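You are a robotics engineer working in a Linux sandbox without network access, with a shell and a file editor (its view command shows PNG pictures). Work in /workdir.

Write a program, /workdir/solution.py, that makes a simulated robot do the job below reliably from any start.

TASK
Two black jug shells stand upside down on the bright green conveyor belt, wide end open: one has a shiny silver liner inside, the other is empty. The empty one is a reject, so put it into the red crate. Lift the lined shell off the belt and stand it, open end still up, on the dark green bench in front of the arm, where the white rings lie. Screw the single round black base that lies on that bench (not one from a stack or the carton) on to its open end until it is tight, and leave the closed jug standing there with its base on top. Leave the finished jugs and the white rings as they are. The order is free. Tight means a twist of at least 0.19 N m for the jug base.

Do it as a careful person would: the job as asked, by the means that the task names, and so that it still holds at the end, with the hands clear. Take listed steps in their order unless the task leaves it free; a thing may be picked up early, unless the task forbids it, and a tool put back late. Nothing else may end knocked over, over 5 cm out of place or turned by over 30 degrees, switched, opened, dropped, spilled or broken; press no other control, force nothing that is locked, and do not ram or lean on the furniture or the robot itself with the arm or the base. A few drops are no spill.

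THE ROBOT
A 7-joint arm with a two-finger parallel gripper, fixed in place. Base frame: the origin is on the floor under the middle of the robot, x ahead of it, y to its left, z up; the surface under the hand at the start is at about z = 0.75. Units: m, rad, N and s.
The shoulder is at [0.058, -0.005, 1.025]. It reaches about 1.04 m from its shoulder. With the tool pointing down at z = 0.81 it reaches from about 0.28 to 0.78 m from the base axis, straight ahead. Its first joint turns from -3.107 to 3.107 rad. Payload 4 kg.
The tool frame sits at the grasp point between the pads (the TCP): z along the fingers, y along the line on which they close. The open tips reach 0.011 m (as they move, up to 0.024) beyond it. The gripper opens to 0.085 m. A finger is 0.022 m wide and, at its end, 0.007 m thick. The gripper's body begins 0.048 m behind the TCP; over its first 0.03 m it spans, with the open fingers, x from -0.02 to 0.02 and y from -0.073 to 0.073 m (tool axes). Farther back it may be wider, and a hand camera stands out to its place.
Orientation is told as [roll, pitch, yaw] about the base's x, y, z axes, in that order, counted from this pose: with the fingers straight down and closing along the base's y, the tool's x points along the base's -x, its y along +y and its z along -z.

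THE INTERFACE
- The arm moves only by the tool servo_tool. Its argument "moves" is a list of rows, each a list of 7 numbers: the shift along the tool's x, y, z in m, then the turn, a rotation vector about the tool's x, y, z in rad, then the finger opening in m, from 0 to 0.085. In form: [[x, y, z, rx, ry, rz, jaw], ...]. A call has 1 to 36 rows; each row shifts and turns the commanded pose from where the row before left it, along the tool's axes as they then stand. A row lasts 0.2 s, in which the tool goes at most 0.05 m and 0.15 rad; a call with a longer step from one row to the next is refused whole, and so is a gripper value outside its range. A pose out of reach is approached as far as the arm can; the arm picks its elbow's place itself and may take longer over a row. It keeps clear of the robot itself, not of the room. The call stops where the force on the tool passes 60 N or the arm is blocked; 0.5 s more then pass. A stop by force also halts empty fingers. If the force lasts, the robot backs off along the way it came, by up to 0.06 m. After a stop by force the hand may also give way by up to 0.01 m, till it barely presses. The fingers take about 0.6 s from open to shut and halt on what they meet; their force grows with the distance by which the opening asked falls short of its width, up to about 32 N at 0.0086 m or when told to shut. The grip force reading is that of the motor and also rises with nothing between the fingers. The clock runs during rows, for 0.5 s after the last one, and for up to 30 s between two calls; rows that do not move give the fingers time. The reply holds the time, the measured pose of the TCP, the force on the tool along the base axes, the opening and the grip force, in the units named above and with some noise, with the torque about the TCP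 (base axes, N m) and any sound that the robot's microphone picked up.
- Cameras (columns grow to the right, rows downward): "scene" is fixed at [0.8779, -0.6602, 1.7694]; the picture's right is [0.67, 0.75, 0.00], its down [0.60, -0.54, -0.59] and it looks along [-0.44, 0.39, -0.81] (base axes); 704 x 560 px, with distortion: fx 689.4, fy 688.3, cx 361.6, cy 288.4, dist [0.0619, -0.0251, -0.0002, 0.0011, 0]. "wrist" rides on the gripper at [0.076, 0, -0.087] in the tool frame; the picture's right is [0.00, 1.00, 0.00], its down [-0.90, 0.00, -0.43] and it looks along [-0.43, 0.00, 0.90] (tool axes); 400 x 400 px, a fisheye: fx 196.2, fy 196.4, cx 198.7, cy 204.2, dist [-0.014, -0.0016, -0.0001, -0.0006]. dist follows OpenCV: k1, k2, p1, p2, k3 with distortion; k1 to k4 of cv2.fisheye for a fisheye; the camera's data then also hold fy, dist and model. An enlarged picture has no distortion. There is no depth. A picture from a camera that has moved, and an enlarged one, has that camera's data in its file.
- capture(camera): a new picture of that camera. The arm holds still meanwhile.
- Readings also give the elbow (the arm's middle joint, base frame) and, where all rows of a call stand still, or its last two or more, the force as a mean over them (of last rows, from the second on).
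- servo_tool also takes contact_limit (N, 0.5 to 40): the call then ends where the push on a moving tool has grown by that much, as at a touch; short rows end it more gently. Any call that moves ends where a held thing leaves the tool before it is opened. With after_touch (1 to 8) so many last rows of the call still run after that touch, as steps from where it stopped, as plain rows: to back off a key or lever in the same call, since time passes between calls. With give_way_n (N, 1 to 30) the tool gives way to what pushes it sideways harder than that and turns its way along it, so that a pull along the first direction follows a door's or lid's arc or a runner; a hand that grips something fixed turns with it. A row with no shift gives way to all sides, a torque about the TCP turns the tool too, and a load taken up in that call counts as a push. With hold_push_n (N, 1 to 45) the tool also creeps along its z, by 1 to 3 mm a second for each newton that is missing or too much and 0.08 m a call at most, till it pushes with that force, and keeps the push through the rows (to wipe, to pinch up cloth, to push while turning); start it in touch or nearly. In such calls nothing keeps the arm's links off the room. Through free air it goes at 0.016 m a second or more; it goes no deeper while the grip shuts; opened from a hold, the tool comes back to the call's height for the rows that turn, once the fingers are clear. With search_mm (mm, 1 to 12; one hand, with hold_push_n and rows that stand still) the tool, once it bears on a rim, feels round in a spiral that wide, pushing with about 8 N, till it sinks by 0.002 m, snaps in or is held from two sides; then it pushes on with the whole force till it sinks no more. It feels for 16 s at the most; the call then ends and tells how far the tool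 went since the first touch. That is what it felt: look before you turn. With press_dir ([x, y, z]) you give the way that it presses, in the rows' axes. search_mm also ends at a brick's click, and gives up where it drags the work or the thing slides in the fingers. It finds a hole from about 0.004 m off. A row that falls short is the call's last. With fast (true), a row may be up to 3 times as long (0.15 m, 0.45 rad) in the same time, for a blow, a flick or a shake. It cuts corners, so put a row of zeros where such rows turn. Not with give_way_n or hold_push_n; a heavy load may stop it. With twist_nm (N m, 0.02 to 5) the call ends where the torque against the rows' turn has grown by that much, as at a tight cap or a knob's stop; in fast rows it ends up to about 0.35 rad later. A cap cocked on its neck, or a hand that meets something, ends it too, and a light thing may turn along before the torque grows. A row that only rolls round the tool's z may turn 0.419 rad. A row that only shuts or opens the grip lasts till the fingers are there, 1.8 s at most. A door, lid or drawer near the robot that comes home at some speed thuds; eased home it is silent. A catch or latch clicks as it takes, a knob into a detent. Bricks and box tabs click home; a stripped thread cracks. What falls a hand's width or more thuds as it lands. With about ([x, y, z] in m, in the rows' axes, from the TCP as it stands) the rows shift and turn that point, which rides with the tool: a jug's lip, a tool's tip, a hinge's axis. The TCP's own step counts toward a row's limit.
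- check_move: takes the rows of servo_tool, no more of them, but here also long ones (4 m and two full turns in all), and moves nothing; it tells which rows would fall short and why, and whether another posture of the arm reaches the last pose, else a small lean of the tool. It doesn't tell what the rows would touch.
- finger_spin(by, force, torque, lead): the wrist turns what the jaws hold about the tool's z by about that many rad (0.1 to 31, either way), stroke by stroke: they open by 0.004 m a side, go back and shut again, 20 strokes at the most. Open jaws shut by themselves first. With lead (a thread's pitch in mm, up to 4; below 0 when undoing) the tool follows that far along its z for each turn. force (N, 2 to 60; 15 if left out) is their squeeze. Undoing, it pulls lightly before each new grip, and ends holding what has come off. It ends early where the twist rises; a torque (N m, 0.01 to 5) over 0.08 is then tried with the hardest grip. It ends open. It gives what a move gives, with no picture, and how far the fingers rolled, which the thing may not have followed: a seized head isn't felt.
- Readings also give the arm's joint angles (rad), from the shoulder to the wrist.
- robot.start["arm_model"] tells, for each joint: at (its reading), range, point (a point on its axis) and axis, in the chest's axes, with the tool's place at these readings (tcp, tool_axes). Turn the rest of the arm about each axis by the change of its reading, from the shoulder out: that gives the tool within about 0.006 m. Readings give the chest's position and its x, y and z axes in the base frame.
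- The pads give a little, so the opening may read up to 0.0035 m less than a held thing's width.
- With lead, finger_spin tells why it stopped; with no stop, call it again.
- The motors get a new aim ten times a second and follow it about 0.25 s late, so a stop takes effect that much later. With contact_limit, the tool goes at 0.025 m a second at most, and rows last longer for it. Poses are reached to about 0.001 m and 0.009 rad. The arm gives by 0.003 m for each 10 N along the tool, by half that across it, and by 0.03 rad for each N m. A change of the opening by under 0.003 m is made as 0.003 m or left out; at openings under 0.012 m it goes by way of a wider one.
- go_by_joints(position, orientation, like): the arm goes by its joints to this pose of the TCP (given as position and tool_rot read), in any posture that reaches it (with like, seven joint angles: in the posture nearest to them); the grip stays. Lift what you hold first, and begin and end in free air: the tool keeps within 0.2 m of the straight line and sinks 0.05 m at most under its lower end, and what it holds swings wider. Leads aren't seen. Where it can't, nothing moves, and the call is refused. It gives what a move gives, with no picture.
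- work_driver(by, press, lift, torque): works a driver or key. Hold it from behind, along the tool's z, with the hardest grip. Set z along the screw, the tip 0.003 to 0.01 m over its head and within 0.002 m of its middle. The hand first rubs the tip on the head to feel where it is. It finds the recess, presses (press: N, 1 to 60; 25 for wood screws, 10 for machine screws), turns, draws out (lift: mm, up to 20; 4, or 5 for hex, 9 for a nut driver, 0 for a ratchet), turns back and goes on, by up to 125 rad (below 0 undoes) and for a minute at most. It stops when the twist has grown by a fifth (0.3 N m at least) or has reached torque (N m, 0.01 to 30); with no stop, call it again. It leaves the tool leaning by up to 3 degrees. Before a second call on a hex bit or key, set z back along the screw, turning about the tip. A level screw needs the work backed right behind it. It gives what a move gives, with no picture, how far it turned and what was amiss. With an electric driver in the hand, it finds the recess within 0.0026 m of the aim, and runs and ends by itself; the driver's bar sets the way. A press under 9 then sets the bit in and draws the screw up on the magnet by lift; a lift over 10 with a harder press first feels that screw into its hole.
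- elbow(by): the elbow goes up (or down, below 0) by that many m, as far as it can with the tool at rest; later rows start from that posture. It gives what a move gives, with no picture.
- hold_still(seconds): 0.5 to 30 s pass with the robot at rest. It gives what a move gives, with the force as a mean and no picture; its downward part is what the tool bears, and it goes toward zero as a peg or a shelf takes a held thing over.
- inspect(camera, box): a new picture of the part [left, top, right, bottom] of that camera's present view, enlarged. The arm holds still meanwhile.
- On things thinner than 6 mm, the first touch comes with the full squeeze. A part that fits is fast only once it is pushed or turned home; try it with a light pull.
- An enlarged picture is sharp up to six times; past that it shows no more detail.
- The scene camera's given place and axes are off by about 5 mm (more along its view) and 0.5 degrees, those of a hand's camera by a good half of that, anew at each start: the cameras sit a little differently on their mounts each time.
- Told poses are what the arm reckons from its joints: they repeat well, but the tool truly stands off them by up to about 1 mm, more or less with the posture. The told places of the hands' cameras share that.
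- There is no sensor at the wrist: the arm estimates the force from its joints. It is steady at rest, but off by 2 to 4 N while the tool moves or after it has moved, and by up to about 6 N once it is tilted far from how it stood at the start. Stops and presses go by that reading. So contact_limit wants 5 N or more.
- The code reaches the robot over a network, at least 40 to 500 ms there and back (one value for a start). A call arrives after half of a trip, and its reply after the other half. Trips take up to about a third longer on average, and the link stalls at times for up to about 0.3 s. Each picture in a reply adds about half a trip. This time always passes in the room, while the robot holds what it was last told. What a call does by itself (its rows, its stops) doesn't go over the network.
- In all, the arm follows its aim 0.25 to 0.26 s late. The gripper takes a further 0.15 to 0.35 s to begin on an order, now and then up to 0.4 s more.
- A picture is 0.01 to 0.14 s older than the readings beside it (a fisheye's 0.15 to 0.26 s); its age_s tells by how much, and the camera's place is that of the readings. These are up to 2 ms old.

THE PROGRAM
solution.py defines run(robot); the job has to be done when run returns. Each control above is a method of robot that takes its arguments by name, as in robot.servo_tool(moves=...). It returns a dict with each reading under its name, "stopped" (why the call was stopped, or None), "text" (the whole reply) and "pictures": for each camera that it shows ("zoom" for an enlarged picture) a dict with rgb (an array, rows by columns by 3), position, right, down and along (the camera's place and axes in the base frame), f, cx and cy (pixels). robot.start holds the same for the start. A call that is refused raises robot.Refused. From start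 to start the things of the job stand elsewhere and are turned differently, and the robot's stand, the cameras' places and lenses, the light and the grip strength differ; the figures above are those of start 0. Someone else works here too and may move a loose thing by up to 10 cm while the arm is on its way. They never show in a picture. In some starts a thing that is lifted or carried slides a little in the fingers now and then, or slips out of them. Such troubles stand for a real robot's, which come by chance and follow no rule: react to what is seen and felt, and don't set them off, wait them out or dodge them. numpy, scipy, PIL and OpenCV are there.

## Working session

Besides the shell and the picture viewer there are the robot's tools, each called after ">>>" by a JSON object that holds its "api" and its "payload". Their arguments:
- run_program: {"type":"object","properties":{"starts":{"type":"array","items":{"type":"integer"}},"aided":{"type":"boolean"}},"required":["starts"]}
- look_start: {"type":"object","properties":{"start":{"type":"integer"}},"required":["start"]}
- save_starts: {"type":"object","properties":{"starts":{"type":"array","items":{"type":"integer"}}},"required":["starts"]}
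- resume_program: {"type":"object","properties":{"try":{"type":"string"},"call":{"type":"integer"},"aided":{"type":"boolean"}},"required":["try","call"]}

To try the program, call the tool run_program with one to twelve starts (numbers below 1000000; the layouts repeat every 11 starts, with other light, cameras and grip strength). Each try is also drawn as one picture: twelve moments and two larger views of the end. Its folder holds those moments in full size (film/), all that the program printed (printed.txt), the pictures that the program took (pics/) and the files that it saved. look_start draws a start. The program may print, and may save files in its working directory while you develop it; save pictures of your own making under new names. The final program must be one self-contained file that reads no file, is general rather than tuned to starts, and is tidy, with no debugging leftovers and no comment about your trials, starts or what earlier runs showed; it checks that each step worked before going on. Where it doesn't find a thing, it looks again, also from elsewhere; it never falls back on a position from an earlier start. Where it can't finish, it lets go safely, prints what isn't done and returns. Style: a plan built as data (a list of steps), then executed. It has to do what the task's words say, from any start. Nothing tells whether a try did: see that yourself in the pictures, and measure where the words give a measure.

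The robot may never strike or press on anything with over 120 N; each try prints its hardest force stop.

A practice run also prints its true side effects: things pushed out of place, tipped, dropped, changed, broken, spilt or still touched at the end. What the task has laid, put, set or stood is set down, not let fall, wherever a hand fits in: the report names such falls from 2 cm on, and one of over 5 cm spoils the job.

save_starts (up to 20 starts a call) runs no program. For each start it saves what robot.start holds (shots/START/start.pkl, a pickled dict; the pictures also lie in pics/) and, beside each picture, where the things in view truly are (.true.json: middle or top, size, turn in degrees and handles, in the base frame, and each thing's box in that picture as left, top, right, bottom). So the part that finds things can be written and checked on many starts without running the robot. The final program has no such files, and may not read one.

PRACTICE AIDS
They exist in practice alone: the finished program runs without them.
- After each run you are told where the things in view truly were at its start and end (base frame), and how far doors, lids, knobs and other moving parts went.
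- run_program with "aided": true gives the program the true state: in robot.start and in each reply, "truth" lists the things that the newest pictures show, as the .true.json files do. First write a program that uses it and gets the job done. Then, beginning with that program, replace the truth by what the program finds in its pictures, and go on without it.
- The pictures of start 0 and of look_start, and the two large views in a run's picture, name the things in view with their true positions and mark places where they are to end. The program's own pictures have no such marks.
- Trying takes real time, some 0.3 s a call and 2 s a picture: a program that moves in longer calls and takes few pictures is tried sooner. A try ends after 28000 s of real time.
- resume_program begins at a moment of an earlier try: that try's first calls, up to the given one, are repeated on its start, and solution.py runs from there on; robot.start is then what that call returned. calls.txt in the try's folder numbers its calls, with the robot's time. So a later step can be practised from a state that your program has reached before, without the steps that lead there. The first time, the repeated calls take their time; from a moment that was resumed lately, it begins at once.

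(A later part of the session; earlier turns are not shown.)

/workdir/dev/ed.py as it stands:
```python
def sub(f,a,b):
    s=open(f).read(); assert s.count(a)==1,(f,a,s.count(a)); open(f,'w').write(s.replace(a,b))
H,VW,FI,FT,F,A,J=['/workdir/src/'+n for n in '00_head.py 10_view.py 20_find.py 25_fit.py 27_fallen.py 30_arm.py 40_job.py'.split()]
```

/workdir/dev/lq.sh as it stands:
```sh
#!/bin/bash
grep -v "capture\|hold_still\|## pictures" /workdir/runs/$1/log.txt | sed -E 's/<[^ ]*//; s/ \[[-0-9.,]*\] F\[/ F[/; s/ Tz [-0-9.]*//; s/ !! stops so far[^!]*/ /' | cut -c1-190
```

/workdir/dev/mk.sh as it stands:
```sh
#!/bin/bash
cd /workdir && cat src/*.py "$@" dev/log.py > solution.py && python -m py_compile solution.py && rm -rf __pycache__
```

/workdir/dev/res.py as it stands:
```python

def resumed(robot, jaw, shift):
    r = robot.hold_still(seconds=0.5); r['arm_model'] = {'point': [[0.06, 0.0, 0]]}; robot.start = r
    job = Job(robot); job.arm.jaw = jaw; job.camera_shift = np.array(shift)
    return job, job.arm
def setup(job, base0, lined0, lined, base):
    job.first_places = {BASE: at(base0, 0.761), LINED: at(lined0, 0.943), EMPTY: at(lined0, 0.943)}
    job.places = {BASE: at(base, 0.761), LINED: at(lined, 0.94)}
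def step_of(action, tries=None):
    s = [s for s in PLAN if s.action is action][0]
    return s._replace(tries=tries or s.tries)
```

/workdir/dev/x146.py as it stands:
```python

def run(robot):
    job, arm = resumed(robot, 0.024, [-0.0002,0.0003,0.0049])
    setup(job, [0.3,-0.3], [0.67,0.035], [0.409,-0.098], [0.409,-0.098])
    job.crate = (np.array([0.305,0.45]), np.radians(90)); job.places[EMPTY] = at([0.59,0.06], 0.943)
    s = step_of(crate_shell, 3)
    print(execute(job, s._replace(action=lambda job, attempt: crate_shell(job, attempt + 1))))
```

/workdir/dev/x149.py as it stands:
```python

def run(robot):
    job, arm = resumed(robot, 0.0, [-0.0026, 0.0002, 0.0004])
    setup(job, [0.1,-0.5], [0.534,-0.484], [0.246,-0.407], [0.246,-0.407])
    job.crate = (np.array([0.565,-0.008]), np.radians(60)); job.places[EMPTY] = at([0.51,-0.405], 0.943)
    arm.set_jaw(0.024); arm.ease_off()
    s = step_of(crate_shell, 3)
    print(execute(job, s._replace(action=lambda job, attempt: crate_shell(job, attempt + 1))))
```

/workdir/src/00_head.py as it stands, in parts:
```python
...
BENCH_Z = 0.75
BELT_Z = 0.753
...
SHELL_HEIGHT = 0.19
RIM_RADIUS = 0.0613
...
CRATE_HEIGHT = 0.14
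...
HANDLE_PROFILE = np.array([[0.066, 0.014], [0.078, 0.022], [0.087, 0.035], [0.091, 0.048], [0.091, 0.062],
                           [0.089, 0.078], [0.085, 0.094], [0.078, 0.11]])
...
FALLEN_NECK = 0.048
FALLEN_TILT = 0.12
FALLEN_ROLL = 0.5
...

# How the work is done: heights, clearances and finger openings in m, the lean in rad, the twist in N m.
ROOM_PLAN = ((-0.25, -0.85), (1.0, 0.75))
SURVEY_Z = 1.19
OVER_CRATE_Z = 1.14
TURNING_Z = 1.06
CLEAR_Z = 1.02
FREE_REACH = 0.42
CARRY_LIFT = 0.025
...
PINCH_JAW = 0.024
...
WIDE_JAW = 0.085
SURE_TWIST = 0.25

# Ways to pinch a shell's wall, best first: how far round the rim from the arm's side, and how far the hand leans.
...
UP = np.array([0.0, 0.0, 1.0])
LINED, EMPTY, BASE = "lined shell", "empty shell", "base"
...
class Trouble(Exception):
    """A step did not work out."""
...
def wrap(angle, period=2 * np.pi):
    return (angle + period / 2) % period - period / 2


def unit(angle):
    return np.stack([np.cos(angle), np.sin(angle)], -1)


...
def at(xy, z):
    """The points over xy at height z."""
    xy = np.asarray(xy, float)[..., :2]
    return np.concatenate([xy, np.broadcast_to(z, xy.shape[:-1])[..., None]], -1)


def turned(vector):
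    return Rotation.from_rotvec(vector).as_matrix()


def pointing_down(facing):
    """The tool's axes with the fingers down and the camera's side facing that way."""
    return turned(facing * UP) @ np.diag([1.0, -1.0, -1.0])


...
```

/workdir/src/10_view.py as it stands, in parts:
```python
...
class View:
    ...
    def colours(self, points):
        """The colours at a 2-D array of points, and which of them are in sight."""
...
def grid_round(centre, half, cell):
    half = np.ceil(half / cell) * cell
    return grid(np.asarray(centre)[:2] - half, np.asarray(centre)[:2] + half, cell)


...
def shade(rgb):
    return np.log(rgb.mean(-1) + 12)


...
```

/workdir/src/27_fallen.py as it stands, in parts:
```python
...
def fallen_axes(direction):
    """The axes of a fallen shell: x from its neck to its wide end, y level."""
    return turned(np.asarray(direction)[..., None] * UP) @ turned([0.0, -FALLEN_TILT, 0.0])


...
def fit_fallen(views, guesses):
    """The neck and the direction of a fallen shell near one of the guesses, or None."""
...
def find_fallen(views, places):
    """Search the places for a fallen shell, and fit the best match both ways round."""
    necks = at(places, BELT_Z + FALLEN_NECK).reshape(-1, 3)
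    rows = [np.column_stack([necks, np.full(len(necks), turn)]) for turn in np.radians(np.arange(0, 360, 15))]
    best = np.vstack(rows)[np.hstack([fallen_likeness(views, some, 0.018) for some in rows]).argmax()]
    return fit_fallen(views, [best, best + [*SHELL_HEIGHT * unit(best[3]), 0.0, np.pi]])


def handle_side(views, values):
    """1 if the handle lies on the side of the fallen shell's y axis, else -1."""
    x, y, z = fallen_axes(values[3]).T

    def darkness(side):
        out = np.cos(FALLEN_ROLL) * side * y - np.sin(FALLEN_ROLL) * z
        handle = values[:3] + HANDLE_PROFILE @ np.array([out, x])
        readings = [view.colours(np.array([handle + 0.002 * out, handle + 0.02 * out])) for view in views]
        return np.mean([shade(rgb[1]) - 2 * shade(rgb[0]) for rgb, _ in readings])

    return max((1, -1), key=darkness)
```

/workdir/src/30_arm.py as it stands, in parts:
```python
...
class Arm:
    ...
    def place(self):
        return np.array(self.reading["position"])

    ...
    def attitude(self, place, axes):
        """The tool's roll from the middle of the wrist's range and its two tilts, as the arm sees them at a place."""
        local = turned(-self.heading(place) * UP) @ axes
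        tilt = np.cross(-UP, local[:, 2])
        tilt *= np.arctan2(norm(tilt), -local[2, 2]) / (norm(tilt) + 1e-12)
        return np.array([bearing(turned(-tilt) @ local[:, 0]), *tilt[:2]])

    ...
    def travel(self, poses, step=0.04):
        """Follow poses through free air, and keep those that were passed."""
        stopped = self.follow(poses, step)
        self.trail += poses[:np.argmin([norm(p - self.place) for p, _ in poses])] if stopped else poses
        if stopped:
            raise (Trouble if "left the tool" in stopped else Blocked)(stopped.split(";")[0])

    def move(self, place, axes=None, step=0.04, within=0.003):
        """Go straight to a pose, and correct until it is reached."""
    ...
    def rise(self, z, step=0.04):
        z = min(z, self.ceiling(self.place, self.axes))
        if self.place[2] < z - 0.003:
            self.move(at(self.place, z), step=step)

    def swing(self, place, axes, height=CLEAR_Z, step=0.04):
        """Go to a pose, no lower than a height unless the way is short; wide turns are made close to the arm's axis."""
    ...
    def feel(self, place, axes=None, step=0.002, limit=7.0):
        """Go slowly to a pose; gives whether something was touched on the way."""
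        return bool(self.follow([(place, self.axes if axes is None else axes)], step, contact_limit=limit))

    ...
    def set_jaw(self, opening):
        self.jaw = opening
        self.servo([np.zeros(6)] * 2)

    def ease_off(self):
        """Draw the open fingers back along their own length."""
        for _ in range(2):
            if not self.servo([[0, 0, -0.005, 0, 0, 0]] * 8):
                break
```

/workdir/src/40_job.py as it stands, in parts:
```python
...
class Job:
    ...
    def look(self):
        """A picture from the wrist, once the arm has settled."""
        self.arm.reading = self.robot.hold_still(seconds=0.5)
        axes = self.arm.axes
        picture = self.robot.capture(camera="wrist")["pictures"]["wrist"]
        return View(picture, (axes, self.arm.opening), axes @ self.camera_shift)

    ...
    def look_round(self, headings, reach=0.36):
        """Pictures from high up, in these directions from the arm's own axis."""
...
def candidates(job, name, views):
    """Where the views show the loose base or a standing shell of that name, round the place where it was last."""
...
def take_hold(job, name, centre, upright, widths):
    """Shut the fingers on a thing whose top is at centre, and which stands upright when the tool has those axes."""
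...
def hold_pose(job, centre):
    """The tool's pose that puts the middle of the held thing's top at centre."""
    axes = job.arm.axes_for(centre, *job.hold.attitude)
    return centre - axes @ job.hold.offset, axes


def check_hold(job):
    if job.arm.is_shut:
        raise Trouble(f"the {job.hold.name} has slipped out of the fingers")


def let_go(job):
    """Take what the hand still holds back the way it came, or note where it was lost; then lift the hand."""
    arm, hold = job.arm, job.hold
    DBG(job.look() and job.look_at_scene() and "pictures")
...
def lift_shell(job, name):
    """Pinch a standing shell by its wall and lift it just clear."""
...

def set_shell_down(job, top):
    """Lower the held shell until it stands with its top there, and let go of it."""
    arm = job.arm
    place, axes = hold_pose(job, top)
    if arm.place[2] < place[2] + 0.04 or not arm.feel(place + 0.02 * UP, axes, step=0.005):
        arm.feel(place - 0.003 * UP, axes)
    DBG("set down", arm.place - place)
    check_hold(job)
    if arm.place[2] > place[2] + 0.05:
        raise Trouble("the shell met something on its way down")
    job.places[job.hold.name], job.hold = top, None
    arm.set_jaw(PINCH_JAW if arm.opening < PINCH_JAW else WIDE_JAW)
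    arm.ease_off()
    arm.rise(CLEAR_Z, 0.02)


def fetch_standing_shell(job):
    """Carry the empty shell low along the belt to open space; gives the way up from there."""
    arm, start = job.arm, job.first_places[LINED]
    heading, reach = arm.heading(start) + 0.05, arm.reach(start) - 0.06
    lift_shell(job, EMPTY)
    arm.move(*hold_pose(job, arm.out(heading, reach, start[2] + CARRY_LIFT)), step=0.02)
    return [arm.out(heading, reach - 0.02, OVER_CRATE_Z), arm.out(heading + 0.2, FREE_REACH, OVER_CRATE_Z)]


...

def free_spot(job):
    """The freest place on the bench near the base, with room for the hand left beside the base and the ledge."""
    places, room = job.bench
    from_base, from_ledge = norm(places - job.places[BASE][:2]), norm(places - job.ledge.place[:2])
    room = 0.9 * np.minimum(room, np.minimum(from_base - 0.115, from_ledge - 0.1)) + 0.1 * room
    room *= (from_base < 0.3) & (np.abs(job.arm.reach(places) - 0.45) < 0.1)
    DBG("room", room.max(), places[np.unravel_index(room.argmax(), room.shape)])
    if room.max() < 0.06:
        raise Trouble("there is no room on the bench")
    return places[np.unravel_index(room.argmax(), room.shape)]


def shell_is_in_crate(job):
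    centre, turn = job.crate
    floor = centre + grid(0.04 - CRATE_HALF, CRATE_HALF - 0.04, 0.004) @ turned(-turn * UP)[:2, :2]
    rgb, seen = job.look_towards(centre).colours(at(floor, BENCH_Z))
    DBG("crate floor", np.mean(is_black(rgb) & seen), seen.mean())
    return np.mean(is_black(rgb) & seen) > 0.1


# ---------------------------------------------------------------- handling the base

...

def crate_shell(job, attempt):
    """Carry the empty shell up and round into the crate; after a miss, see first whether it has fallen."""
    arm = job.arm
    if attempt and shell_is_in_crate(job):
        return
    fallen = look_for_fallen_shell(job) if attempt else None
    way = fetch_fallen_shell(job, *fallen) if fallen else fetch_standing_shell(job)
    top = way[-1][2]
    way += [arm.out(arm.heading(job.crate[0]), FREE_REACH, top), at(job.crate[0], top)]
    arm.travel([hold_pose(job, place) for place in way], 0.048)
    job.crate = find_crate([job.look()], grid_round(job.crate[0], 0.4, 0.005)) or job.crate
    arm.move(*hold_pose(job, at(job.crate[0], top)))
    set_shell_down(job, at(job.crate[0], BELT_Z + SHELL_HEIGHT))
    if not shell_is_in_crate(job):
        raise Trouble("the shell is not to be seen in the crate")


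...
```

View /workdir/dev/t.png

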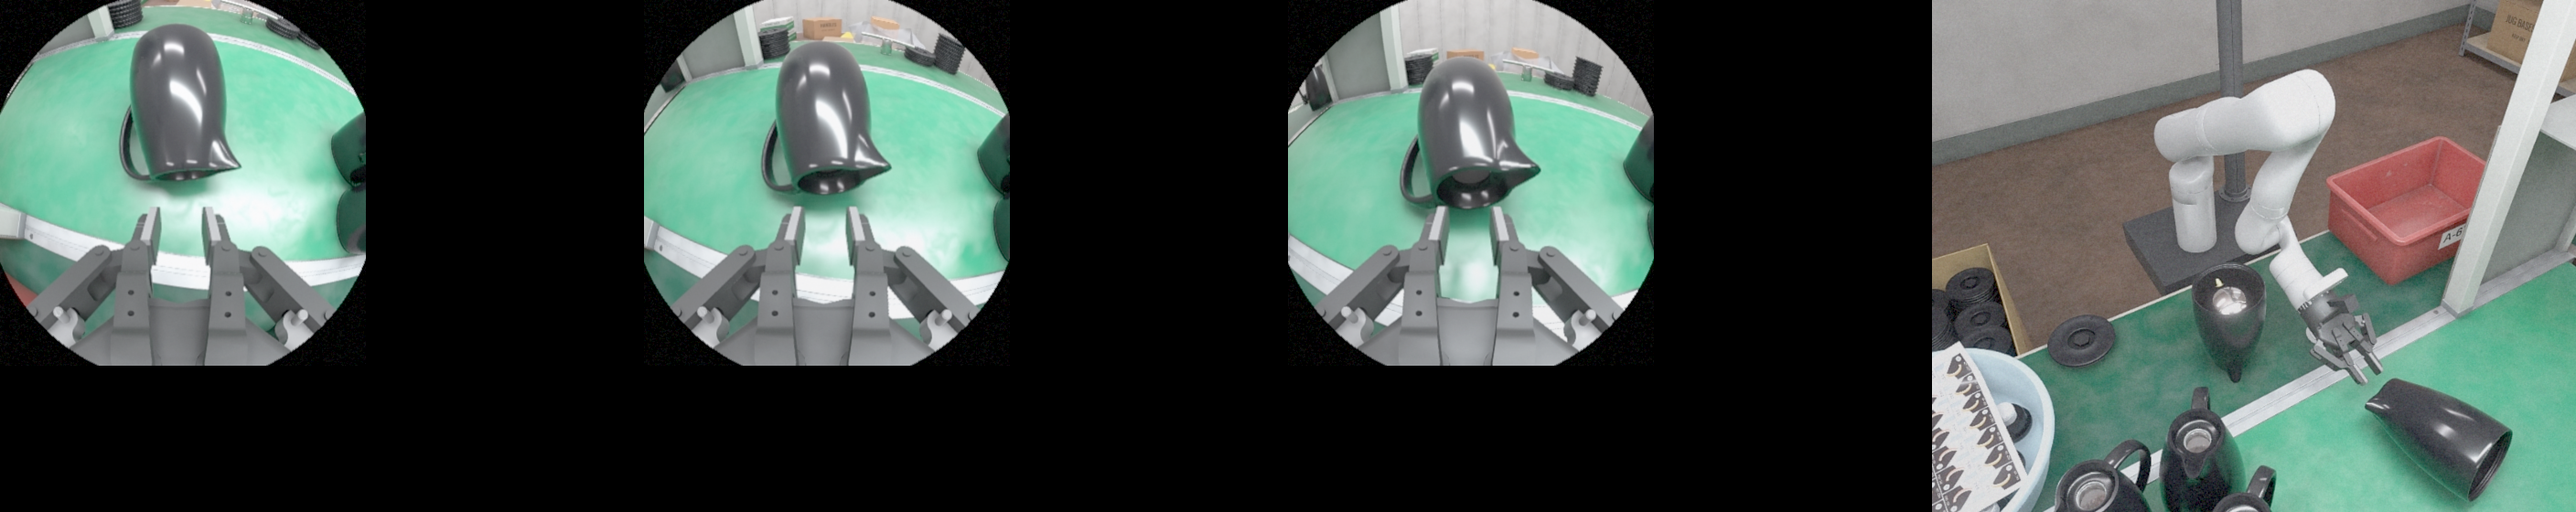

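```bash
cd /workdir && python - <<'P'
exec(open('/workdir/dev/ed.py').read())
s=open(J).read(); a=s.index('def fetch_standing_shell'); b=s.index('def free_spot')
s=s[:a]+s[b:]
a=s.index('# ---------------------------------------------------------------- handling the base')
s=s[:a]+'''# ---------------------------------------------------------------- standing a fallen shell up

def measure_fallen(job, fallen):
    """How a fallen shell lies, seen from close above; leaves the hand turned along it."""
    arm = job.arm
    facing = arm.heading(fallen) + wrap(fallen[3] - arm.heading(fallen) + 0.5, np.pi) - 0.5
    middle = fallen[:2] + SHELL_HEIGHT / 2 * unit(fallen[3])
    arm.jaw = WIDE_JAW
    arm.swing(at(middle - 0.1 * unit(facing), BELT_Z + SHELL_HEIGHT), pointing_down(facing))
    fallen = fit_fallen([job.look()], [fallen])
    if fallen is None:
        raise Trouble("the fallen shell cannot be pinned down")
    return fallen


def drag_by_handle(job, fallen, side, goal):
    """Drag the fallen shell's handle to a goal, and turn the shell broadside to the arm; gives how it then lies."""
    arm = job.arm
    bar = fallen_handle(fallen, side, 0.003)[4]
    axes = turned(-side * HANDLE_LEAN * at(unit(fallen[3]), 0.0)) @ arm.axes
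    turn = wrap(arm.heading(goal) - np.pi / 2 - 0.15 - fallen[3])
    arm.jaw = PINCH_JAW
    arm.travel([(at(bar, arm.place[2]), arm.axes)])
    arm.move(bar - 0.07 * axes[:, 2], axes, step=0.015, within=0.0015)
    arm.feel(bar - 0.02 * axes[:, 2], axes, step=0.003)
    DBG("handle", (arm.place - bar) @ axes)
    take_hold(job, EMPTY, bar, axes, (0.004, 0.02))
    arm.move(at(goal, arm.place[2] + 0.004), turned(turn * UP) @ axes, step=0.01)
    DBG("dragged", arm.opening)
    release_shell(job, goal)
    return np.array([*at(goal, bar[2]) + turned(turn * UP) @ (fallen[:3] - bar), fallen[3] + turn])


def raise_by_rim(job, fallen, side):
    """Pinch the fallen shell's wall at its wide end, and raise that end while the neck swings in low under it."""
    arm, (x, y, _) = job.arm, fallen_axes(fallen[3]).T
    rim, axes = fallen[:3] + SHELL_HEIGHT * x, pointing_down(fallen[3]) @ turned([0.0, -RIM_LEAN, 0.0])
    wall = rim + side * RIM_RADIUS * y
    stages = [(at(rim, BELT_Z + 0.005 + SHELL_HEIGHT * np.sin(pitch) + FALLEN_NECK * np.cos(pitch)),
               turned((FALLEN_TILT - pitch) * y) @ axes) for pitch in np.linspace(FALLEN_TILT, np.pi / 2, 16)]
    arm.jaw = PINCH_JAW
    arm.swing(wall - 0.07 * axes[:, 2], axes, BELT_Z + SHELL_HEIGHT)
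    arm.move(wall + 0.035 * x, axes, step=0.01)
    arm.feel(wall - 0.002 * x, axes, step=0.003)
    DBG("wall", (arm.place - wall) @ fallen_axes(fallen[3]))
    take_hold(job, EMPTY, rim, stages[-1][1], (0.0015, 0.014))
    arm.travel([(centre - pose @ job.hold.offset, pose) for centre, pose in stages])
    set_shell_down(job, at(rim, BELT_Z + SHELL_HEIGHT))


def recover_shell(job, goal):
    """Find the empty shell again after a miss; if it has fallen, stand it up near a goal with room round it."""
    last = job.places[EMPTY]
    job.arm.jaw = WIDE_JAW
    views = job.look_round(job.arm.heading(last) + np.array([-0.25, 0.0, 0.25]), FREE_REACH)
    standing = candidates(job, EMPTY, views)
    if standing:
        job.places[EMPTY] = standing[0]
        return
    fallen = find_fallen(views, grid_round(last, 0.33, 0.015))
    if fallen is not None:
        side = handle_side(views, fallen)
        fallen = drag_by_handle(job, measure_fallen(job, fallen), side, goal)
        raise_by_rim(job, measure_fallen(job, fallen), side)


'''+s[a:]
a=s.index('def crate_shell'); b=s.index('    arm.travel([hold_pose(job, place) for place in way], 0.048)')
s=s[:a]+'''def crate_shell(job, attempt):
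    """Carry the empty shell low along the belt to open space, then up and round into the crate."""
    arm = job.arm
    start, top = job.first_places[LINED], BENCH_Z + CRATE_HEIGHT + SHELL_HEIGHT + 0.06
    heading, reach = arm.heading(start) + 0.05, arm.reach(start) - 0.06
    if attempt:
        if shell_is_in_crate(job):
            return
        recover_shell(job, arm.out(heading + 0.1, reach, start[2]))
    lift_shell(job, EMPTY)
    arm.move(*hold_pose(job, arm.out(heading, reach, start[2] + CARRY_LIFT)), step=0.02)
    way = [arm.out(heading, reach - 0.02, top), arm.out(heading + 0.2, FREE_REACH, top),
           arm.out(arm.heading(job.crate[0]), FREE_REACH, top), at(job.crate[0], top)]
'''+s[b:]
open(J,'w').write(s)
sub(J,'''    check_hold(job)
    if arm.place[2] > place[2] + 0.05:
        raise Trouble("the shell met something on its way down")
    job.places[job.hold.name], job.hold = top, None
    arm.set_jaw(PINCH_JAW if arm.opening < PINCH_JAW else WIDE_JAW)
    arm.ease_off()
    arm.rise(CLEAR_Z, 0.02)
''','''    if arm.place[2] > place[2] + 0.05:
        raise Trouble("the shell did not get down")
    release_shell(job, top)
''')
sub(J,'''def set_shell_down(job, top):''','''def release_shell(job, top):
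    check_hold(job)
    job.places[job.hold.name], job.hold = top, None
    job.arm.set_jaw(PINCH_JAW)
    job.arm.rise(CLEAR_Z, 0.02)


def set_shell_down(job, top):''')
s=open(F).read(); a=s.index('def handle_side')
open(F,'w').write(s[:a]+'''def fallen_handle(fallen, side, margin):
    """Points along a fallen shell's handle, moved outwards by a margin."""
    x, y, z = fallen_axes(fallen[3]).T
    out = np.cos(FALLEN_ROLL) * side * y - np.sin(FALLEN_ROLL) * z
    return fallen[:3] + HANDLE_PROFILE @ np.array([out, x]) + margin * out


def handle_side(views, fallen):
    """1 if the handle lies on the side of the fallen shell's y axis, else -1."""
    def darkness(side):
        points = np.array([fallen_handle(fallen, side, margin) for margin in (0.002, 0.02)])
        return np.mean([[-2, 1] @ shade(view.colours(points)[0]) for view in views])

    return max((1, -1), key=darkness)
''')
sub(H,'SURE_TWIST = 0.25\n','HANDLE_LEAN = 0.28\nRIM_LEAN = 0.75\nSURE_TWIST = 0.25\n')
sub(H,'the lean in rad',"the hand's leans in rad")
P
dev/final.sh; dev/mk.sh dev/res.py dev/x146.py
```

```text
unused ['OVER_CRATE_Z']
undefined {'trouble'}
stand_shell_on_bench unused {'attempt'}
stand_clear unused {'attempt'}
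long [] lines 1329 blank runs 0
```

>>> {"api": "resume_program", "payload": {"try": "039_start146", "call": 382}}

```text
start 146: the program ran to its end; ended at 896 s after 94 calls; force stops 0; side effects: none; picture: runs/051_start146/film.png
truly, at the start (base frame, m): empty jug shell middle [0.675, 0.236, 0.848], turned -90.0 degrees; reject crate middle [0.305, 0.45, 0.82], turned 90.0 degrees; jug shell middle [0.67, 0.035, 0.848], turned 60.0 degrees; near bench top [0.358, -0.1, 0.75], turned -90.0 degrees; silicone seal ring middle [0.632, -0.268, 0.925], turned 68.0 degrees
truly, at the end (base frame, m): empty jug shell middle [0.519, -0.038, 0.849], turned 175.0 degrees; reject crate middle [0.305, 0.45, 0.82], turned 90.0 degrees; jug shell middle [0.387, -0.102, 0.845], turned -27.0 degrees; jug shell's liner middle [0.401, -0.109, 0.852], turned 173.0 degrees; silicone seal ring middle [0.631, -0.268, 0.925], turned 74.0 degrees; silicone seal ring middle [0.45, 0.081, 0.752], turned -54.0 degrees; vacuum jug middle [0.617, -0.262, 0.855], turned -24.0 degrees; vacuum jug's liner middle [0.631, -0.268, 0.847], turned 74.0 degrees; silicone seal ring middle [0.26, 0.132, 0.752], turned -70.0 degrees; jug base middle [0.631, -0.268, 0.761], turned -29.0 degrees; silicone seal ring middle [0.765, -0.274, 0.925], turned -6.0 degrees; vacuum jug middle [0.756, -0.261, 0.855], turned -53.0 degrees; silicone seal ring middle [0.63, -0.414, 0.925], turned 105.0 degrees; vacuum jug's liner middle [0.765, -0.274, 0.847], turned -6.0 degrees; vacuum jug middle [0.623, -0.4, 0.855], turned -63.0 degrees; jug base middle [0.233, -0.332, 0.758], turned -85.0 degrees
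truly, parts that move: pressure screw turns from 0 (shut) to 900 (open) degrees: 1.4 at the start, 1.4 to 1.4 on the way, 1.4 at the end
Trying to put the empty shell into the crate: the fingers met the shell's rim
Trying to put the empty shell into the crate: the fingers met the shell's rim
Trying to put the empty shell into the crate: the fingers met the shell's rim
False
```

```bash
cd /workdir; R=$(ls runs | tail -1); dev/lq.sh $R | cut -c1-170 | tail -n +8 | head -70
```

```text
## shine [0.41, -0.099, 0.943] 0.8512
## fallen [[0.6496, 0.0664, 0.7979, 0.2188], [0.8592, 0.0857, 0.8036, 3.107]] [0.8828, 0.692]
16 swing [26] t770.8 [0.6453,0.0651,0.9418] F[0.6,-0.2,-0.9] o 0.0852 0.1 q[0.4,0.8,0.7,1.1,-0.5,1.4,0.4]
## fallen [[0.6518, 0.0643, 0.7957, 0.2259]] [0.8081]
19 drag_by_handle [3] t774.3 [0.6989,0.1601,0.9413] F[0.5,-0.2,-0.2] o 0.0243 0.0 q[0.4,1.0,0.6,0.7,-0.5,1.6,0.2]
20 move [8] t776.7 [0.695,0.1782,0.8258] F[-0.7,0.7,-1.4] o 0.0243 0.1 q[0.6,1.2,0.8,0.8,-0.4,1.3,0.1]
21 feel [17,7.0] t781.0 [0.6977,0.1658,0.7806] F[-0.3,0.7,0.7] o 0.0243 0.0 q[0.6,1.2,0.7,0.9,-0.4,1.2,0.1] !! stopped in row 17: the force on the tool changed by as much
## handle [0.0004, 0.0002, -0.0231]
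22 set_jaw [2] t782.5 [0.6984,0.1645,0.785] F[-1.3,-0.6,3.7] o 0.0099 41.6 q[0.6,1.2,0.8,0.9,-0.4,1.2,0.1]
23 move [12] t785.6 [0.5994,0.1141,0.7858] F[2.5,-0.3,0.3] o 0.0096 41.6 q[0.5,1.2,0.9,1.1,-0.8,1.5,-1.3]
24 move [1] t786.5 [0.5982,0.114,0.7882] F[1.5,-0.1,-0.8] o 0.0096 41.1 q[0.5,1.2,0.9,1.1,-0.8,1.5,-1.3]
## dragged 0.0096
25 set_jaw [2] t788.0 [0.5985,0.1138,0.7882] F[0.8,-0.1,-1.3] o 0.0237 0.0 q[0.5,1.2,0.9,1.1,-0.8,1.5,-1.3]
26 move [12] t791.3 [0.5983,0.1135,1.0208] F[0.8,-0.7,-1.2] o 0.0237 0.2 q[0.4,0.9,0.9,0.7,-0.7,2.0,-1.4]
27 swing [14] t795.8 [0.5138,0.18,0.9429] F[1.0,-0.5,-1.2] o 0.0852 0.0 q[1.0,0.7,1.1,1.5,-0.6,1.3,-1.4]
## fallen [[0.4985, 0.1663, 0.7965, -1.5396]] [0.7906]
30 swing [19] t802.5 [0.5679,-0.0661,0.8715] F[4.0,3.0,4.3] o 0.024 0.2 q[-0.2,1.0,0.6,1.3,-1.0,1.6,-0.6]
31 move [5] t804.2 [0.5663,-0.0556,0.8224] F[3.2,-2.4,-1.2] o 0.024 0.2 q[-0.2,1.0,0.6,1.3,-1.0,1.6,-0.5]
32 feel [13,7.0] t807.5 [0.565,-0.018,0.8196] F[4.3,-3.1,-1.2] o 0.024 0.2 q[-0.1,1.0,0.6,1.4,-1.1,1.5,-0.5]
## wall [-0.0023, -0.0006, 0.0006]
33 set_jaw [2] t809.2 [0.5653,-0.0188,0.8208] F[5.4,-1.7,3.3] o 0.0069 41.2 q[-0.1,1.0,0.6,1.4,-1.1,1.5,-0.5]
34 raise_by_rim [16] t813.9 [0.5643,-0.0178,0.9444] F[0.4,2.5,-1.7] o 0.006 40.9 q[1.0,1.0,1.3,1.5,-0.2,1.2,-1.4]
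35 feel [3,7.0] t815.4 [0.5651,-0.0177,0.9436] F[-1.0,2.4,-1.8] o 0.006 40.9 q[1.0,1.0,1.3,1.5,-0.2,1.2,-1.4] !! stopped in row 3: the force on the tool changed by as muc
## set down [-0.0002, 0.0007, 0.0019]
36 set_jaw [2] t817.9 [0.5645,-0.0172,0.9446] F[-1.0,1.2,-0.4] o 0.024 0.1 q[1.0,1.0,1.3,1.5,-0.2,1.2,-1.4]
37 move [4] t819.4 [0.564,-0.0172,1.0201] F[-1.4,2.4,-0.5] o 0.024 0.0 q[1.0,0.9,1.3,1.4,-0.2,1.3,-1.4]
38 swing [8] t821.7 [0.4423,-0.0323,0.9926] F[1.9,-1.2,-1.2] o 0.024 0.1 q[0.7,0.4,1.1,1.8,-0.3,1.2,-0.7]
## rim [0.5064, -0.0362] 0.7292 [0.5094, -0.0356, 0.9388] 0.65
41 move [1] t824.1 [0.4524,-0.058,0.975] F[2.0,-2.0,0.0] o 0.024 0.0 q[0.6,0.4,1.1,1.8,-0.4,1.2,-0.6]
42 feel [13,9.0] t825.8 [0.4533,-0.0578,0.9638] F[1.7,-0.6,-0.2] o 0.024 0.6 q[0.6,0.4,1.1,1.8,-0.4,1.1,-0.6] !! stopped in row 5: the force on the tool changed by as muc
# Trying to put the empty shell into the crate: the fingers met the shell's rim
46 set_jaw [2] t828.9 [0.4533,-0.0579,0.9638] F[1.8,-0.9,-1.2] o 0.0279 0.1 q[0.6,0.4,1.1,1.8,-0.4,1.1,-0.6]
47 ease_off [8] t831.2 [0.4527,-0.0581,1.004] F[0.1,-1.0,-0.9] o 0.0279 0.1 q[0.6,0.4,1.1,1.7,-0.3,1.2,-0.7]
48 move [1] t832.1 [0.4523,-0.0582,1.0199] F[0.2,0.0,-0.5] o 0.0279 0.0 q[0.7,0.4,1.1,1.7,-0.3,1.3,-0.7]
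49 swing [17] t836.2 [0.1648,0.3427,1.1907] F[1.0,-1.3,0.8] o 0.0279 0.0 q[1.8,0.1,0.6,1.3,-0.1,1.8,-1.5]
## crate floor 0.0 1.0
52 swing [14] t842.2 [0.4745,0.0719,1.1901] F[0.8,0.7,-0.9] o 0.0852 0.0 q[0.8,0.4,1.1,1.1,-0.3,1.8,-1.3]
55 swing [5] t845.4 [0.4787,-0.0335,1.1892] F[0.4,-1.1,-1.0] o 0.0852 0.0 q[0.6,0.4,1.1,1.1,-0.4,1.9,-1.2]
58 swing [5] t848.6 [0.4567,-0.1358,1.1899] F[1.5,-0.1,-0.8] o 0.0852 0.0 q[0.4,0.4,1.2,1.1,-0.4,1.9,-1.2]
## shine [0.5064, -0.0386, 0.943] 0.0
## shine [0.4014, -0.1106, 0.943] 0.9066
61 swing [8] t853.3 [0.4436,-0.0463,0.9925] F[0.0,-1.0,-0.4] o 0.0243 0.0 q[0.7,0.3,1.0,1.8,-0.3,1.2,-0.7]
## rim [0.5064, -0.0366] 0.6342 [0.5105, -0.0358, 0.9373] 0.6
64 move [1] t855.8 [0.4531,-0.0574,0.9748] F[0.4,-0.7,-0.8] o 0.0243 0.0 q[0.6,0.4,1.0,1.8,-0.4,1.2,-0.7]
65 feel [13,9.0] t857.4 [0.4534,-0.0564,0.964] F[0.5,0.0,0.3] o 0.0243 0.3 q[0.6,0.4,1.0,1.8,-0.4,1.1,-0.7] !! stopped in row 5: the force on the tool changed by as much 
# Trying to put the empty shell into the crate: the fingers met the shell's rim
69 set_jaw [2] t860.9 [0.4534,-0.0565,0.964] F[1.0,-0.5,-0.8] o 0.0285 0.0 q[0.6,0.4,1.0,1.8,-0.4,1.1,-0.7]
70 ease_off [8] t863.2 [0.4533,-0.0564,1.0035] F[0.9,1.0,-1.6] o 0.0285 0.1 q[0.6,0.4,1.0,1.7,-0.3,1.2,-0.7]
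71 move [1] t864.1 [0.4529,-0.0563,1.0205] F[0.5,-0.1,-1.4] o 0.0285 0.0 q[0.6,0.3,1.0,1.7,-0.3,1.3,-0.7]
72 swing [17] t868.2 [0.1661,0.3435,1.1903] F[0.4,0.5,0.1] o 0.0285 0.0 q[1.7,0.1,0.5,1.3,-0.1,1.8,-1.5]
## crate floor 0.0 1.0
75 swing [14] t873.8 [0.4741,0.0712,1.1895] F[-0.1,-0.1,-1.3] o 0.0852 0.1 q[0.8,0.3,1.0,1.1,-0.3,1.8,-1.3]
78 swing [5] t877.0 [0.479,-0.0332,1.1898] F[0.3,0.1,-0.5] o 0.0852 0.0 q[0.6,0.4,1.1,1.1,-0.3,1.9,-1.3]
81 swing [5] t880.2 [0.4567,-0.1364,1.1895] F[0.4,-0.3,-0.8] o 0.0852 0.0 q[0.3,0.4,1.1,1.1,-0.4,1.9,-1.2]
## shine [0.5075, -0.0388, 0.943] 0.0
## shine [0.3995, -0.1108, 0.943] 0.9481
84 swing [8] t885.0 [0.4457,-0.0456,0.993] F[0.2,-1.6,-1.2] o 0.0243 0.1 q[0.6,0.3,1.0,1.8,-0.3,1.2,-0.8]
## rim [0.5055, -0.0368] 0.6415 [0.5104, -0.0359, 0.9377] 0.6111
87 move [1] t887.4 [0.4522,-0.0564,0.9743] F[-0.4,-0.1,-0.6] o 0.0243 0.0 q[0.5,0.4,0.9,1.8,-0.3,1.2,-0.7]
88 feel [13,9.0] t889.1 [0.4535,-0.0551,0.9638] F[0.8,-0.5,2.6] o 0.0243 0.1 q[0.5,0.4,0.9,1.8,-0.3,1.1,-0.7] !! stopped in row 5: the force on the tool changed by as muc
# Trying to put the empty shell into the crate: the fingers met the shell's rim
92 set_jaw [2] t892.5 [0.453,-0.056,0.964] F[0.8,-1.3,-0.2] o 0.0285 0.0 q[0.5,0.4,0.9,1.8,-0.3,1.1,-0.7]
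93 ease_off [8] t894.8 [0.4526,-0.0557,1.0042] F[0.0,-0.9,-1.2] o 0.0285 0.0 q[0.6,0.3,0.9,1.7,-0.3,1.2,-0.8]
94 move [1] t895.7 [0.453,-0.0557,1.0196] F[1.3,-0.7,-1.3] o 0.0285 0.0 q[0.6,0.3,1.0,1.7,-0.3,1.3,-0.8]
# False
```

```bash
cd /workdir && python - <<'P'
exec(open('/workdir/dev/ed.py').read())
s=open(J).read(); a=s.index('def raise_by_rim'); b=s.index('def recover_shell')
open(J,'w').write(s[:a]+'''def raise_by_rim(job, fallen, side, goal):
    """Pinch the fallen shell's wall at its wide end, and raise that end to a goal while the neck stays low."""
    arm, (x, y, _) = job.arm, fallen_axes(fallen[3]).T
    rim, axes = fallen[:3] + SHELL_HEIGHT * x, pointing_down(fallen[3] + np.pi) @ turned([0.0, RIM_LEAN, 0.0])
    wall, stages = rim + side * RIM_RADIUS * y, []
    for part in np.linspace(0, 1, 20):
        pitch = FALLEN_TILT + part * (np.pi / 2 - FALLEN_TILT)
        height = BELT_Z + 0.005 + SHELL_HEIGHT * np.sin(pitch) + FALLEN_NECK * np.cos(pitch)
        swivel = turned(0.8 * part ** 3 * UP)
        stages.append((at(rim + part * (goal - rim), height), swivel @ turned((FALLEN_TILT - pitch) * y) @ axes))
    arm.jaw = PINCH_JAW
    arm.swing(wall - 0.06 * axes[:, 2], axes, BELT_Z + SHELL_HEIGHT)
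    arm.move(wall + 0.035 * x, axes, step=0.01)
    arm.feel(wall - 0.002 * x, axes, step=0.003)
    DBG("wall", (arm.place - wall) @ fallen_axes(fallen[3]))
    take_hold(job, EMPTY, rim, axes, (0.0015, 0.014))
    arm.travel([(centre - pose @ job.hold.offset, pose) for centre, pose in stages])
    job.hold = job.hold._replace(attitude=arm.attitude(goal, arm.axes))
    set_shell_down(job, goal)


'''+s[b:])
sub(J,'''def recover_shell(job, goal):
    """Find the empty shell again after a miss; if it has fallen, stand it up near a goal with room round it."""
    last = job.places[EMPTY]
    job.arm.jaw = WIDE_JAW
    views = job.look_round(job.arm.heading(last)''','''def recover_shell(job):
    """Find the empty shell again after a miss; if it has fallen, stand it up where the lined shell has left room."""
    arm, last = job.arm, job.places[EMPTY]
    heading, reach = arm.heading(job.first_places[LINED]), arm.reach(job.first_places[LINED])
    arm.jaw = WIDE_JAW
    views = job.look_round(arm.heading(last)''')
sub(J,'''side, goal)
        raise_by_rim(job, measure_fallen(job, fallen), side)''','''side, arm.out(heading + 0.2, reach - 0.06, last[2]))
        raise_by_rim(job, measure_fallen(job, fallen), side, arm.out(heading + 0.03, reach - 0.04, last[2]))''')
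sub(J,'recover_shell(job, arm.out(heading + 0.1, reach, start[2]))','recover_shell(job)')
sub(H,'OVER_CRATE_Z = 1.14\n','')
P
dev/final.sh; dev/mk.sh dev/res.py dev/x146.py
```

```text
unused []
undefined {'trouble'}
stand_shell_on_bench unused {'attempt'}
stand_clear unused {'attempt'}
long [] lines 1333 blank runs 0
```

>>> {"api": "resume_program", "payload": {"try": "039_start146", "call": 382}}

```text
start 146: the program ran to its end; ended at 880 s after 64 calls; force stops 0; side effects: none; picture: runs/052_start146/film.png
truly, at the start (base frame, m): empty jug shell middle [0.675, 0.236, 0.848], turned -90.0 degrees; reject crate middle [0.305, 0.45, 0.82], turned 90.0 degrees; jug shell middle [0.67, 0.035, 0.848], turned 60.0 degrees; near bench top [0.358, -0.1, 0.75], turned -90.0 degrees; silicone seal ring middle [0.632, -0.268, 0.925], turned 68.0 degrees
truly, at the end (base frame, m): empty jug shell middle [0.304, 0.467, 0.849], turned -79.0 degrees; reject crate middle [0.305, 0.45, 0.82], turned 90.0 degrees; jug shell middle [0.394, -0.092, 0.845], turned -22.0 degrees; near bench top [0.358, -0.1, 0.75], turned -90.0 degrees
True
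```

```bash
cd /workdir; R=$(ls runs | tail -1); dev/lq.sh $R | cut -c1-130 | tail -n +21 | head -30; dev/mk.sh dev/res.py dev/x149.py
```

```text
26 swing [14] t794.2 [0.5034,0.2032,0.9437] F[0.4,-1.0,-1.5] o 0.0852 0.1 q[1.0,0.7,1.1,1.5,-0.6,1.3,-1.3]
## fallen [[0.492, 0.1901, 0.7938, -1.4271]] [0.7659]
29 swing [36] t804.5 [0.5856,-0.0282,0.9428] F[3.6,-2.4,-1.1] o 0.024 0.1 q[-0.2,0.9,0.4,1.1,-0.8,1.7,2.4]
30 swing [3] t805.8 [0.5859,-0.0284,0.8604] F[3.4,-2.2,0.4] o 0.024 0.0 q[-0.2,1.0,0.3,1.2,-0.8,1.6,2.5]
31 move [5] t807.5 [0.5841,-0.022,0.8203] F[3.5,-2.4,-0.8] o 0.024 0.1 q[-0.2,1.0,0.3,1.3,-0.9,1.5,2.5]
32 feel [13,7.0] t810.8 [0.5792,0.0133,0.8159] F[4.4,-2.2,-0.6] o 0.024 0.1 q[-0.2,1.0,0.3,1.3,-0.9,1.4,2.5]
## wall [-0.0012, -0.0003, -0.0005]
33 set_jaw [2] t812.3 [0.5798,0.0124,0.8199] F[4.3,-2.6,5.0] o 0.0069 41.4 q[-0.2,1.0,0.3,1.3,-0.9,1.5,2.5]
34 raise_by_rim [20] t817.8 [0.6622,0.1017,0.944] F[-1.4,1.4,-1.6] o 0.0069 41.9 q[1.0,0.7,0.9,1.6,0.1,0.6,2.1]
35 feel [2,7.0] t818.9 [0.6618,0.1027,0.942] F[-1.8,2.5,3.0] o 0.0069 41.4 q[1.0,0.7,0.8,1.6,0.1,0.6,2.0]
## set down [-0.0001, 0.001, -0.001]
36 set_jaw [2] t821.5 [0.6617,0.1028,0.942] F[-1.9,1.7,0.4] o 0.024 0.4 q[1.0,0.7,0.8,1.6,0.1,0.6,2.0]
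37 move [4] t823.0 [0.6612,0.103,1.0186] F[-0.8,1.6,-0.4] o 0.024 0.1 q[1.0,0.6,0.9,1.5,0.2,0.7,2.1]
38 swing [29] t829.6 [0.5687,0.032,0.9915] F[0.3,-0.8,-1.3] o 0.024 0.1 q[0.7,0.8,1.4,1.4,-0.8,1.6,-0.5]
## rim [0.6368, -0.0362] 0.8512 [0.6355, -0.0366, 0.944] 0.7778
41 swing [13] t834.5 [0.3986,0.1183,1.1905] F[0.7,-2.0,0.1] o 0.024 0.0 q[1.4,0.4,1.8,1.3,-0.5,1.9,-1.0]
## shine [0.4068, -0.0972, 0.943] 0.9446
## shine [0.6378, -0.0342, 0.943] 0.0
## search empty shell [array([ 0.63782806, -0.03420663,  0.943     ])]
44 swing [14] t839.6 [0.5751,-0.0444,0.9935] F[0.2,-1.3,-1.0] o 0.024 0.2 q[0.5,0.8,1.2,1.3,-0.7,1.5,-0.6]
## rim [0.6418, -0.0402] 0.7216 [0.6435, -0.038, 0.9403] 0.6556
47 move [1] t842.0 [0.5866,-0.0608,0.9747] F[0.4,0.8,-1.0] o 0.024 0.1 q[0.5,0.8,1.2,1.3,-0.7,1.5,-0.5]
48 feel [13,9.0] t845.3 [0.5858,-0.0587,0.9102] F[0.5,-1.2,-0.5] o 0.024 0.0 q[0.5,0.9,1.2,1.4,-0.8,1.4,-0.5]
49 set_jaw [2] t847.0 [0.5859,-0.059,0.9102] F[-0.8,-0.7,0.3] o 0.0048 40.0 q[0.5,0.9,1.2,1.4,-0.8,1.4,-0.5]
50 move [6] t849.0 [0.5859,-0.0591,0.9357] F[0.4,0.4,-3.6] o 0.0048 39.8 q[0.5,0.8,1.2,1.4,-0.8,1.4,-0.5]
## in hand [-0.0008, -0.001, 0.0003] 0.2 0.0048
53 move [5] t852.2 [0.5546,0.0282,0.9377] F[0.0,-1.0,-2.7] o 0.0048 39.6 q[0.7,0.8,1.2,1.5,-0.7,1.4,-0.5]
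54 crate_shell [15] t858.0 [0.2992,0.3891,1.1097] F[0.9,-0.3,-3.4] o 0.0048 39.4 q[1.2,0.3,0.2,1.2,-0.1,1.6,-1.0]
## crate (np.float32(0.41817492), (array([0.305, 0.45 ]), np.float64(1.5707963267948966)))
57 move [1] t861.3 [0.2996,0.3894,1.1093] F[0.5,-0.4,-3.3] o 0.0048 39.6 q[1.1,0.3,0.2,1.2,-0.1,1.6,-1.0]
```

>>> {"api": "resume_program", "payload": {"try": "039_start149", "call": 175}}

```text
start 149: the program ran to its end; ended at 392 s after 78 calls; force stops 0; side effects: none; picture: runs/053_start149/film.png
truly, at the start (base frame, m): empty jug shell middle [0.68, -0.346, 0.848], turned -135.0 degrees; reject crate middle [0.565, -0.008, 0.82], turned 60.0 degrees; jug shell middle [0.534, -0.484, 0.848], turned 15.0 degrees; near bench top [0.218, -0.359, 0.75], turned -135.0 degrees; silicone seal ring middle [0.23, -0.252, 0.752], turned -135.0 degrees; silicone seal ring middle [0.293, -0.672, 0.925], turned 23.0 degrees
truly, at the end (base frame, m): empty jug shell middle [0.643, -0.501, 0.805], turned -141.0 degrees; reject crate middle [0.565, -0.008, 0.82], turned 60.0 degrees; jug shell middle [0.258, -0.397, 0.845], turned -142.0 degrees; silicone seal ring middle [0.414, -0.297, 0.752], turned -95.0 degrees; pressure screw middle [0.246, -0.407, 0.938], turned to 0.0 degrees (shut 0.0, open 900.0); jug base middle [0.246, -0.407, 0.938], turned -164.0 degrees; silicone seal ring middle [0.293, -0.672, 0.925], turned 23.0 degrees; vacuum jug middle [0.289, -0.656, 0.855], turned -76.0 degrees; vacuum jug middle [0.385, -0.754, 0.855], turned -98.0 degrees; vacuum jug's liner middle [0.293, -0.672, 0.847], turned 23.0 degrees; silicone seal ring middle [0.383, -0.77, 0.925], turned -51.0 degrees; vacuum jug's liner middle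 [0.383, -0.77, 0.847], turned -51.0 degrees; jug base middle [0.293, -0.672, 0.761], turned -76.0 degrees
truly, parts that move: pressure screw turns from 0 (shut) to 900 (open) degrees: 0 at the start, 0 to 0 on the way, 0 at the end
Trying to put the empty shell into the crate: the arm does not reach the place
Trying to put the empty shell into the crate: the arm does not reach the place
Trying to put the empty shell into the crate: the arm does not reach the place
False
```

```bash
cd /workdir; R=$(ls runs | tail -1); dev/lq.sh $R | cut -c1-130 | tail -n +9 | head -40
```

```text
## fallen [[0.5656, -0.4443, 0.7979, 5.4804], [0.6724, -0.5785, 0.8007, 8.4229]] [0.8334, 0.5239]
16 swing [26] t299.8 [0.562,-0.4416,0.9428] F[0.8,-0.5,-0.8] o 0.0851 0.1 q[-0.7,1.0,0.2,0.6,-0.2,1.6,-0.0]
## fallen [[0.565, -0.4433, 0.7977, 5.4717]] [0.7986]
19 drag_by_handle [3] t302.7 [0.6065,-0.4379,0.9427] F[0.3,-1.8,-0.6] o 0.0235 0.0 q[-0.7,1.2,0.3,0.0,-0.3,1.9,-0.1] !! out of rea
20 move [10] t304.7 [0.6167,-0.4339,0.9247] F[0.0,-0.9,1.2] o 0.0235 0.0 q[-0.6,1.3,0.4,0.0,-0.3,1.8,-0.1] !! out of reach,approac
21 move [8] t306.2 [0.6239,-0.4308,0.9129] F[0.3,-1.7,0.5] o 0.0235 0.1 q[-0.6,1.3,0.5,0.0,-0.4,1.8,-0.2] !! out of reach,approach
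22 move [8] t308.0 [0.6296,-0.4289,0.9008] F[1.1,-0.8,-0.4] o 0.0235 0.0 q[-0.6,1.3,0.5,0.0,-0.4,1.8,-0.2] !! out of reach,approac
23 move [7] t309.0 [0.6325,-0.4279,0.8954] F[-0.4,-0.3,1.0] o 0.0235 0.1 q[-0.6,1.3,0.5,0.0,-0.4,1.8,-0.2] !! out of reach,approac
# Trying to put the empty shell into the crate: the arm does not reach the place
27 set_jaw [2] t311.7 [0.6325,-0.4278,0.8953] F[-0.3,-0.4,0.9] o 0.0275 0.1 q[-0.6,1.3,0.5,0.0,-0.4,1.8,-0.2]
28 ease_off [8] t313.7 [0.631,-0.4242,0.9148] F[1.1,-1.5,-1.4] o 0.0275 0.1 q[-0.6,1.3,0.7,0.0,-0.6,1.8,-0.2] !! out of reach,appr
29 swing [25] t319.6 [0.414,0.0644,1.1912] F[-0.2,-2.9,-0.9] o 0.0275 0.1 q[0.8,0.1,0.8,1.3,-0.1,1.8,-1.4]
## crate floor 0.0 1.0
32 swing [10] t324.1 [0.4317,-0.1947,1.1896] F[0.0,-0.3,-0.1] o 0.0851 0.0 q[0.2,0.4,1.1,1.1,-0.3,1.8,-1.3]
35 swing [5] t326.8 [0.3724,-0.2817,1.1909] F[0.0,-1.4,0.7] o 0.0851 0.0 q[-0.1,0.4,1.1,1.1,-0.4,1.9,-1.2]
38 swing [5] t329.6 [0.2919,-0.3493,1.19] F[0.9,-0.8,-0.5] o 0.0851 0.1 q[-0.3,0.4,1.2,1.1,-0.4,1.9,-1.2]
## shine [0.246, -0.411, 0.943] 0.0
## fallen [[0.5647, -0.4456, 0.7979, 5.4937], [0.6728, -0.5798, 0.7983, 8.423]] [0.8357, 0.5236]
41 swing [27] t338.8 [0.5601,-0.4437,0.9425] F[-0.3,-0.7,0.7] o 0.0851 0.0 q[-0.6,1.0,0.6,0.6,-0.5,1.6,0.1]
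## fallen [[0.5648, -0.443, 0.7975, 5.4721]] [0.7703]
44 drag_by_handle [3] t342.7 [0.6079,-0.4385,0.9413] F[-0.7,-1.4,-1.5] o 0.024 0.0 q[-0.7,1.2,0.9,0.0,-0.9,1.9,-0.1] !! out of rea
45 move [10] t344.3 [0.6177,-0.4346,0.9232] F[-0.3,-0.5,-0.6] o 0.024 0.1 q[-0.6,1.3,1.0,0.0,-1.0,1.9,-0.1] !! out of reach,approa
46 move [8] t345.6 [0.6245,-0.4317,0.9106] F[0.8,0.0,-0.2] o 0.024 0.2 q[-0.6,1.3,1.0,0.0,-0.9,1.8,-0.1] !! out of reach,approache
47 move [7] t346.7 [0.6283,-0.4295,0.9044] F[-0.5,-1.5,0.6] o 0.024 0.1 q[-0.6,1.3,1.0,0.0,-0.9,1.8,-0.2] !! out of reach,approach
48 move [7] t347.7 [0.6318,-0.4288,0.8971] F[-0.6,-0.7,-0.4] o 0.024 0.1 q[-0.6,1.3,1.0,0.0,-0.9,1.8,-0.2] !! out of reach,approac
# Trying to put the empty shell into the crate: the arm does not reach the place
52 set_jaw [2] t350.4 [0.6318,-0.4289,0.8972] F[-0.7,-0.7,-0.4] o 0.0279 0.1 q[-0.6,1.3,1.0,0.0,-0.9,1.8,-0.2]
53 ease_off [8] t352.2 [0.6304,-0.4253,0.9166] F[1.3,-1.5,-0.3] o 0.0279 0.1 q[-0.6,1.3,1.1,0.0,-1.0,1.8,-0.2] !! out of reach,app
54 swing [25] t358.1 [0.4128,0.0649,1.19] F[-0.5,-1.9,0.0] o 0.0279 0.2 q[1.2,0.4,1.8,1.3,-0.5,1.9,-1.0]
## crate floor 0.0 1.0
57 swing [10] t362.6 [0.431,-0.196,1.1906] F[0.1,-1.3,0.0] o 0.0851 0.1 q[0.3,0.5,1.5,1.1,-0.5,1.9,-1.1]
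60 swing [5] t365.4 [0.3718,-0.28,1.1897] F[0.3,-2.1,0.0] o 0.0851 0.0 q[0.0,0.5,1.4,1.1,-0.5,1.9,-1.1]
63 swing [5] t368.1 [0.2926,-0.35,1.1904] F[0.9,-1.3,-0.2] o 0.0851 0.1 q[-0.2,0.5,1.4,1.1,-0.5,1.9,-1.1]
## shine [0.246, -0.411, 0.943] 0.0
## fallen [[0.5663, -0.4443, 0.7979, 5.4786], [0.6752, -0.5829, 0.7967, 8.4016]] [0.8171, 0.5243]
66 swing [26] t377.2 [0.5627,-0.4428,0.9419] F[0.3,-0.9,0.1] o 0.0851 0.1 q[-0.5,1.0,0.8,0.6,-0.7,1.6,0.1]
## fallen [[0.565, -0.4435, 0.798, 5.4718]] [0.7803]
69 drag_by_handle [3] t380.8 [0.6088,-0.4378,0.9413] F[0.7,-0.3,0.5] o 0.0249 0.0 q[-0.7,1.2,1.0,0.0,-1.0,1.9,-0.1] !! out of reac
70 move [10] t383.1 [0.6188,-0.4348,0.9249] F[-0.7,-2.1,0.3] o 0.0249 0.2 q[-0.6,1.3,1.1,0.0,-1.1,1.9,-0.1] !! out of reach,approa
71 move [8] t384.4 [0.6253,-0.4317,0.9119] F[-0.4,-1.5,0.4] o 0.0249 0.1 q[-0.6,1.3,1.2,0.0,-1.1,1.8,-0.2] !! out of reach,approac
```

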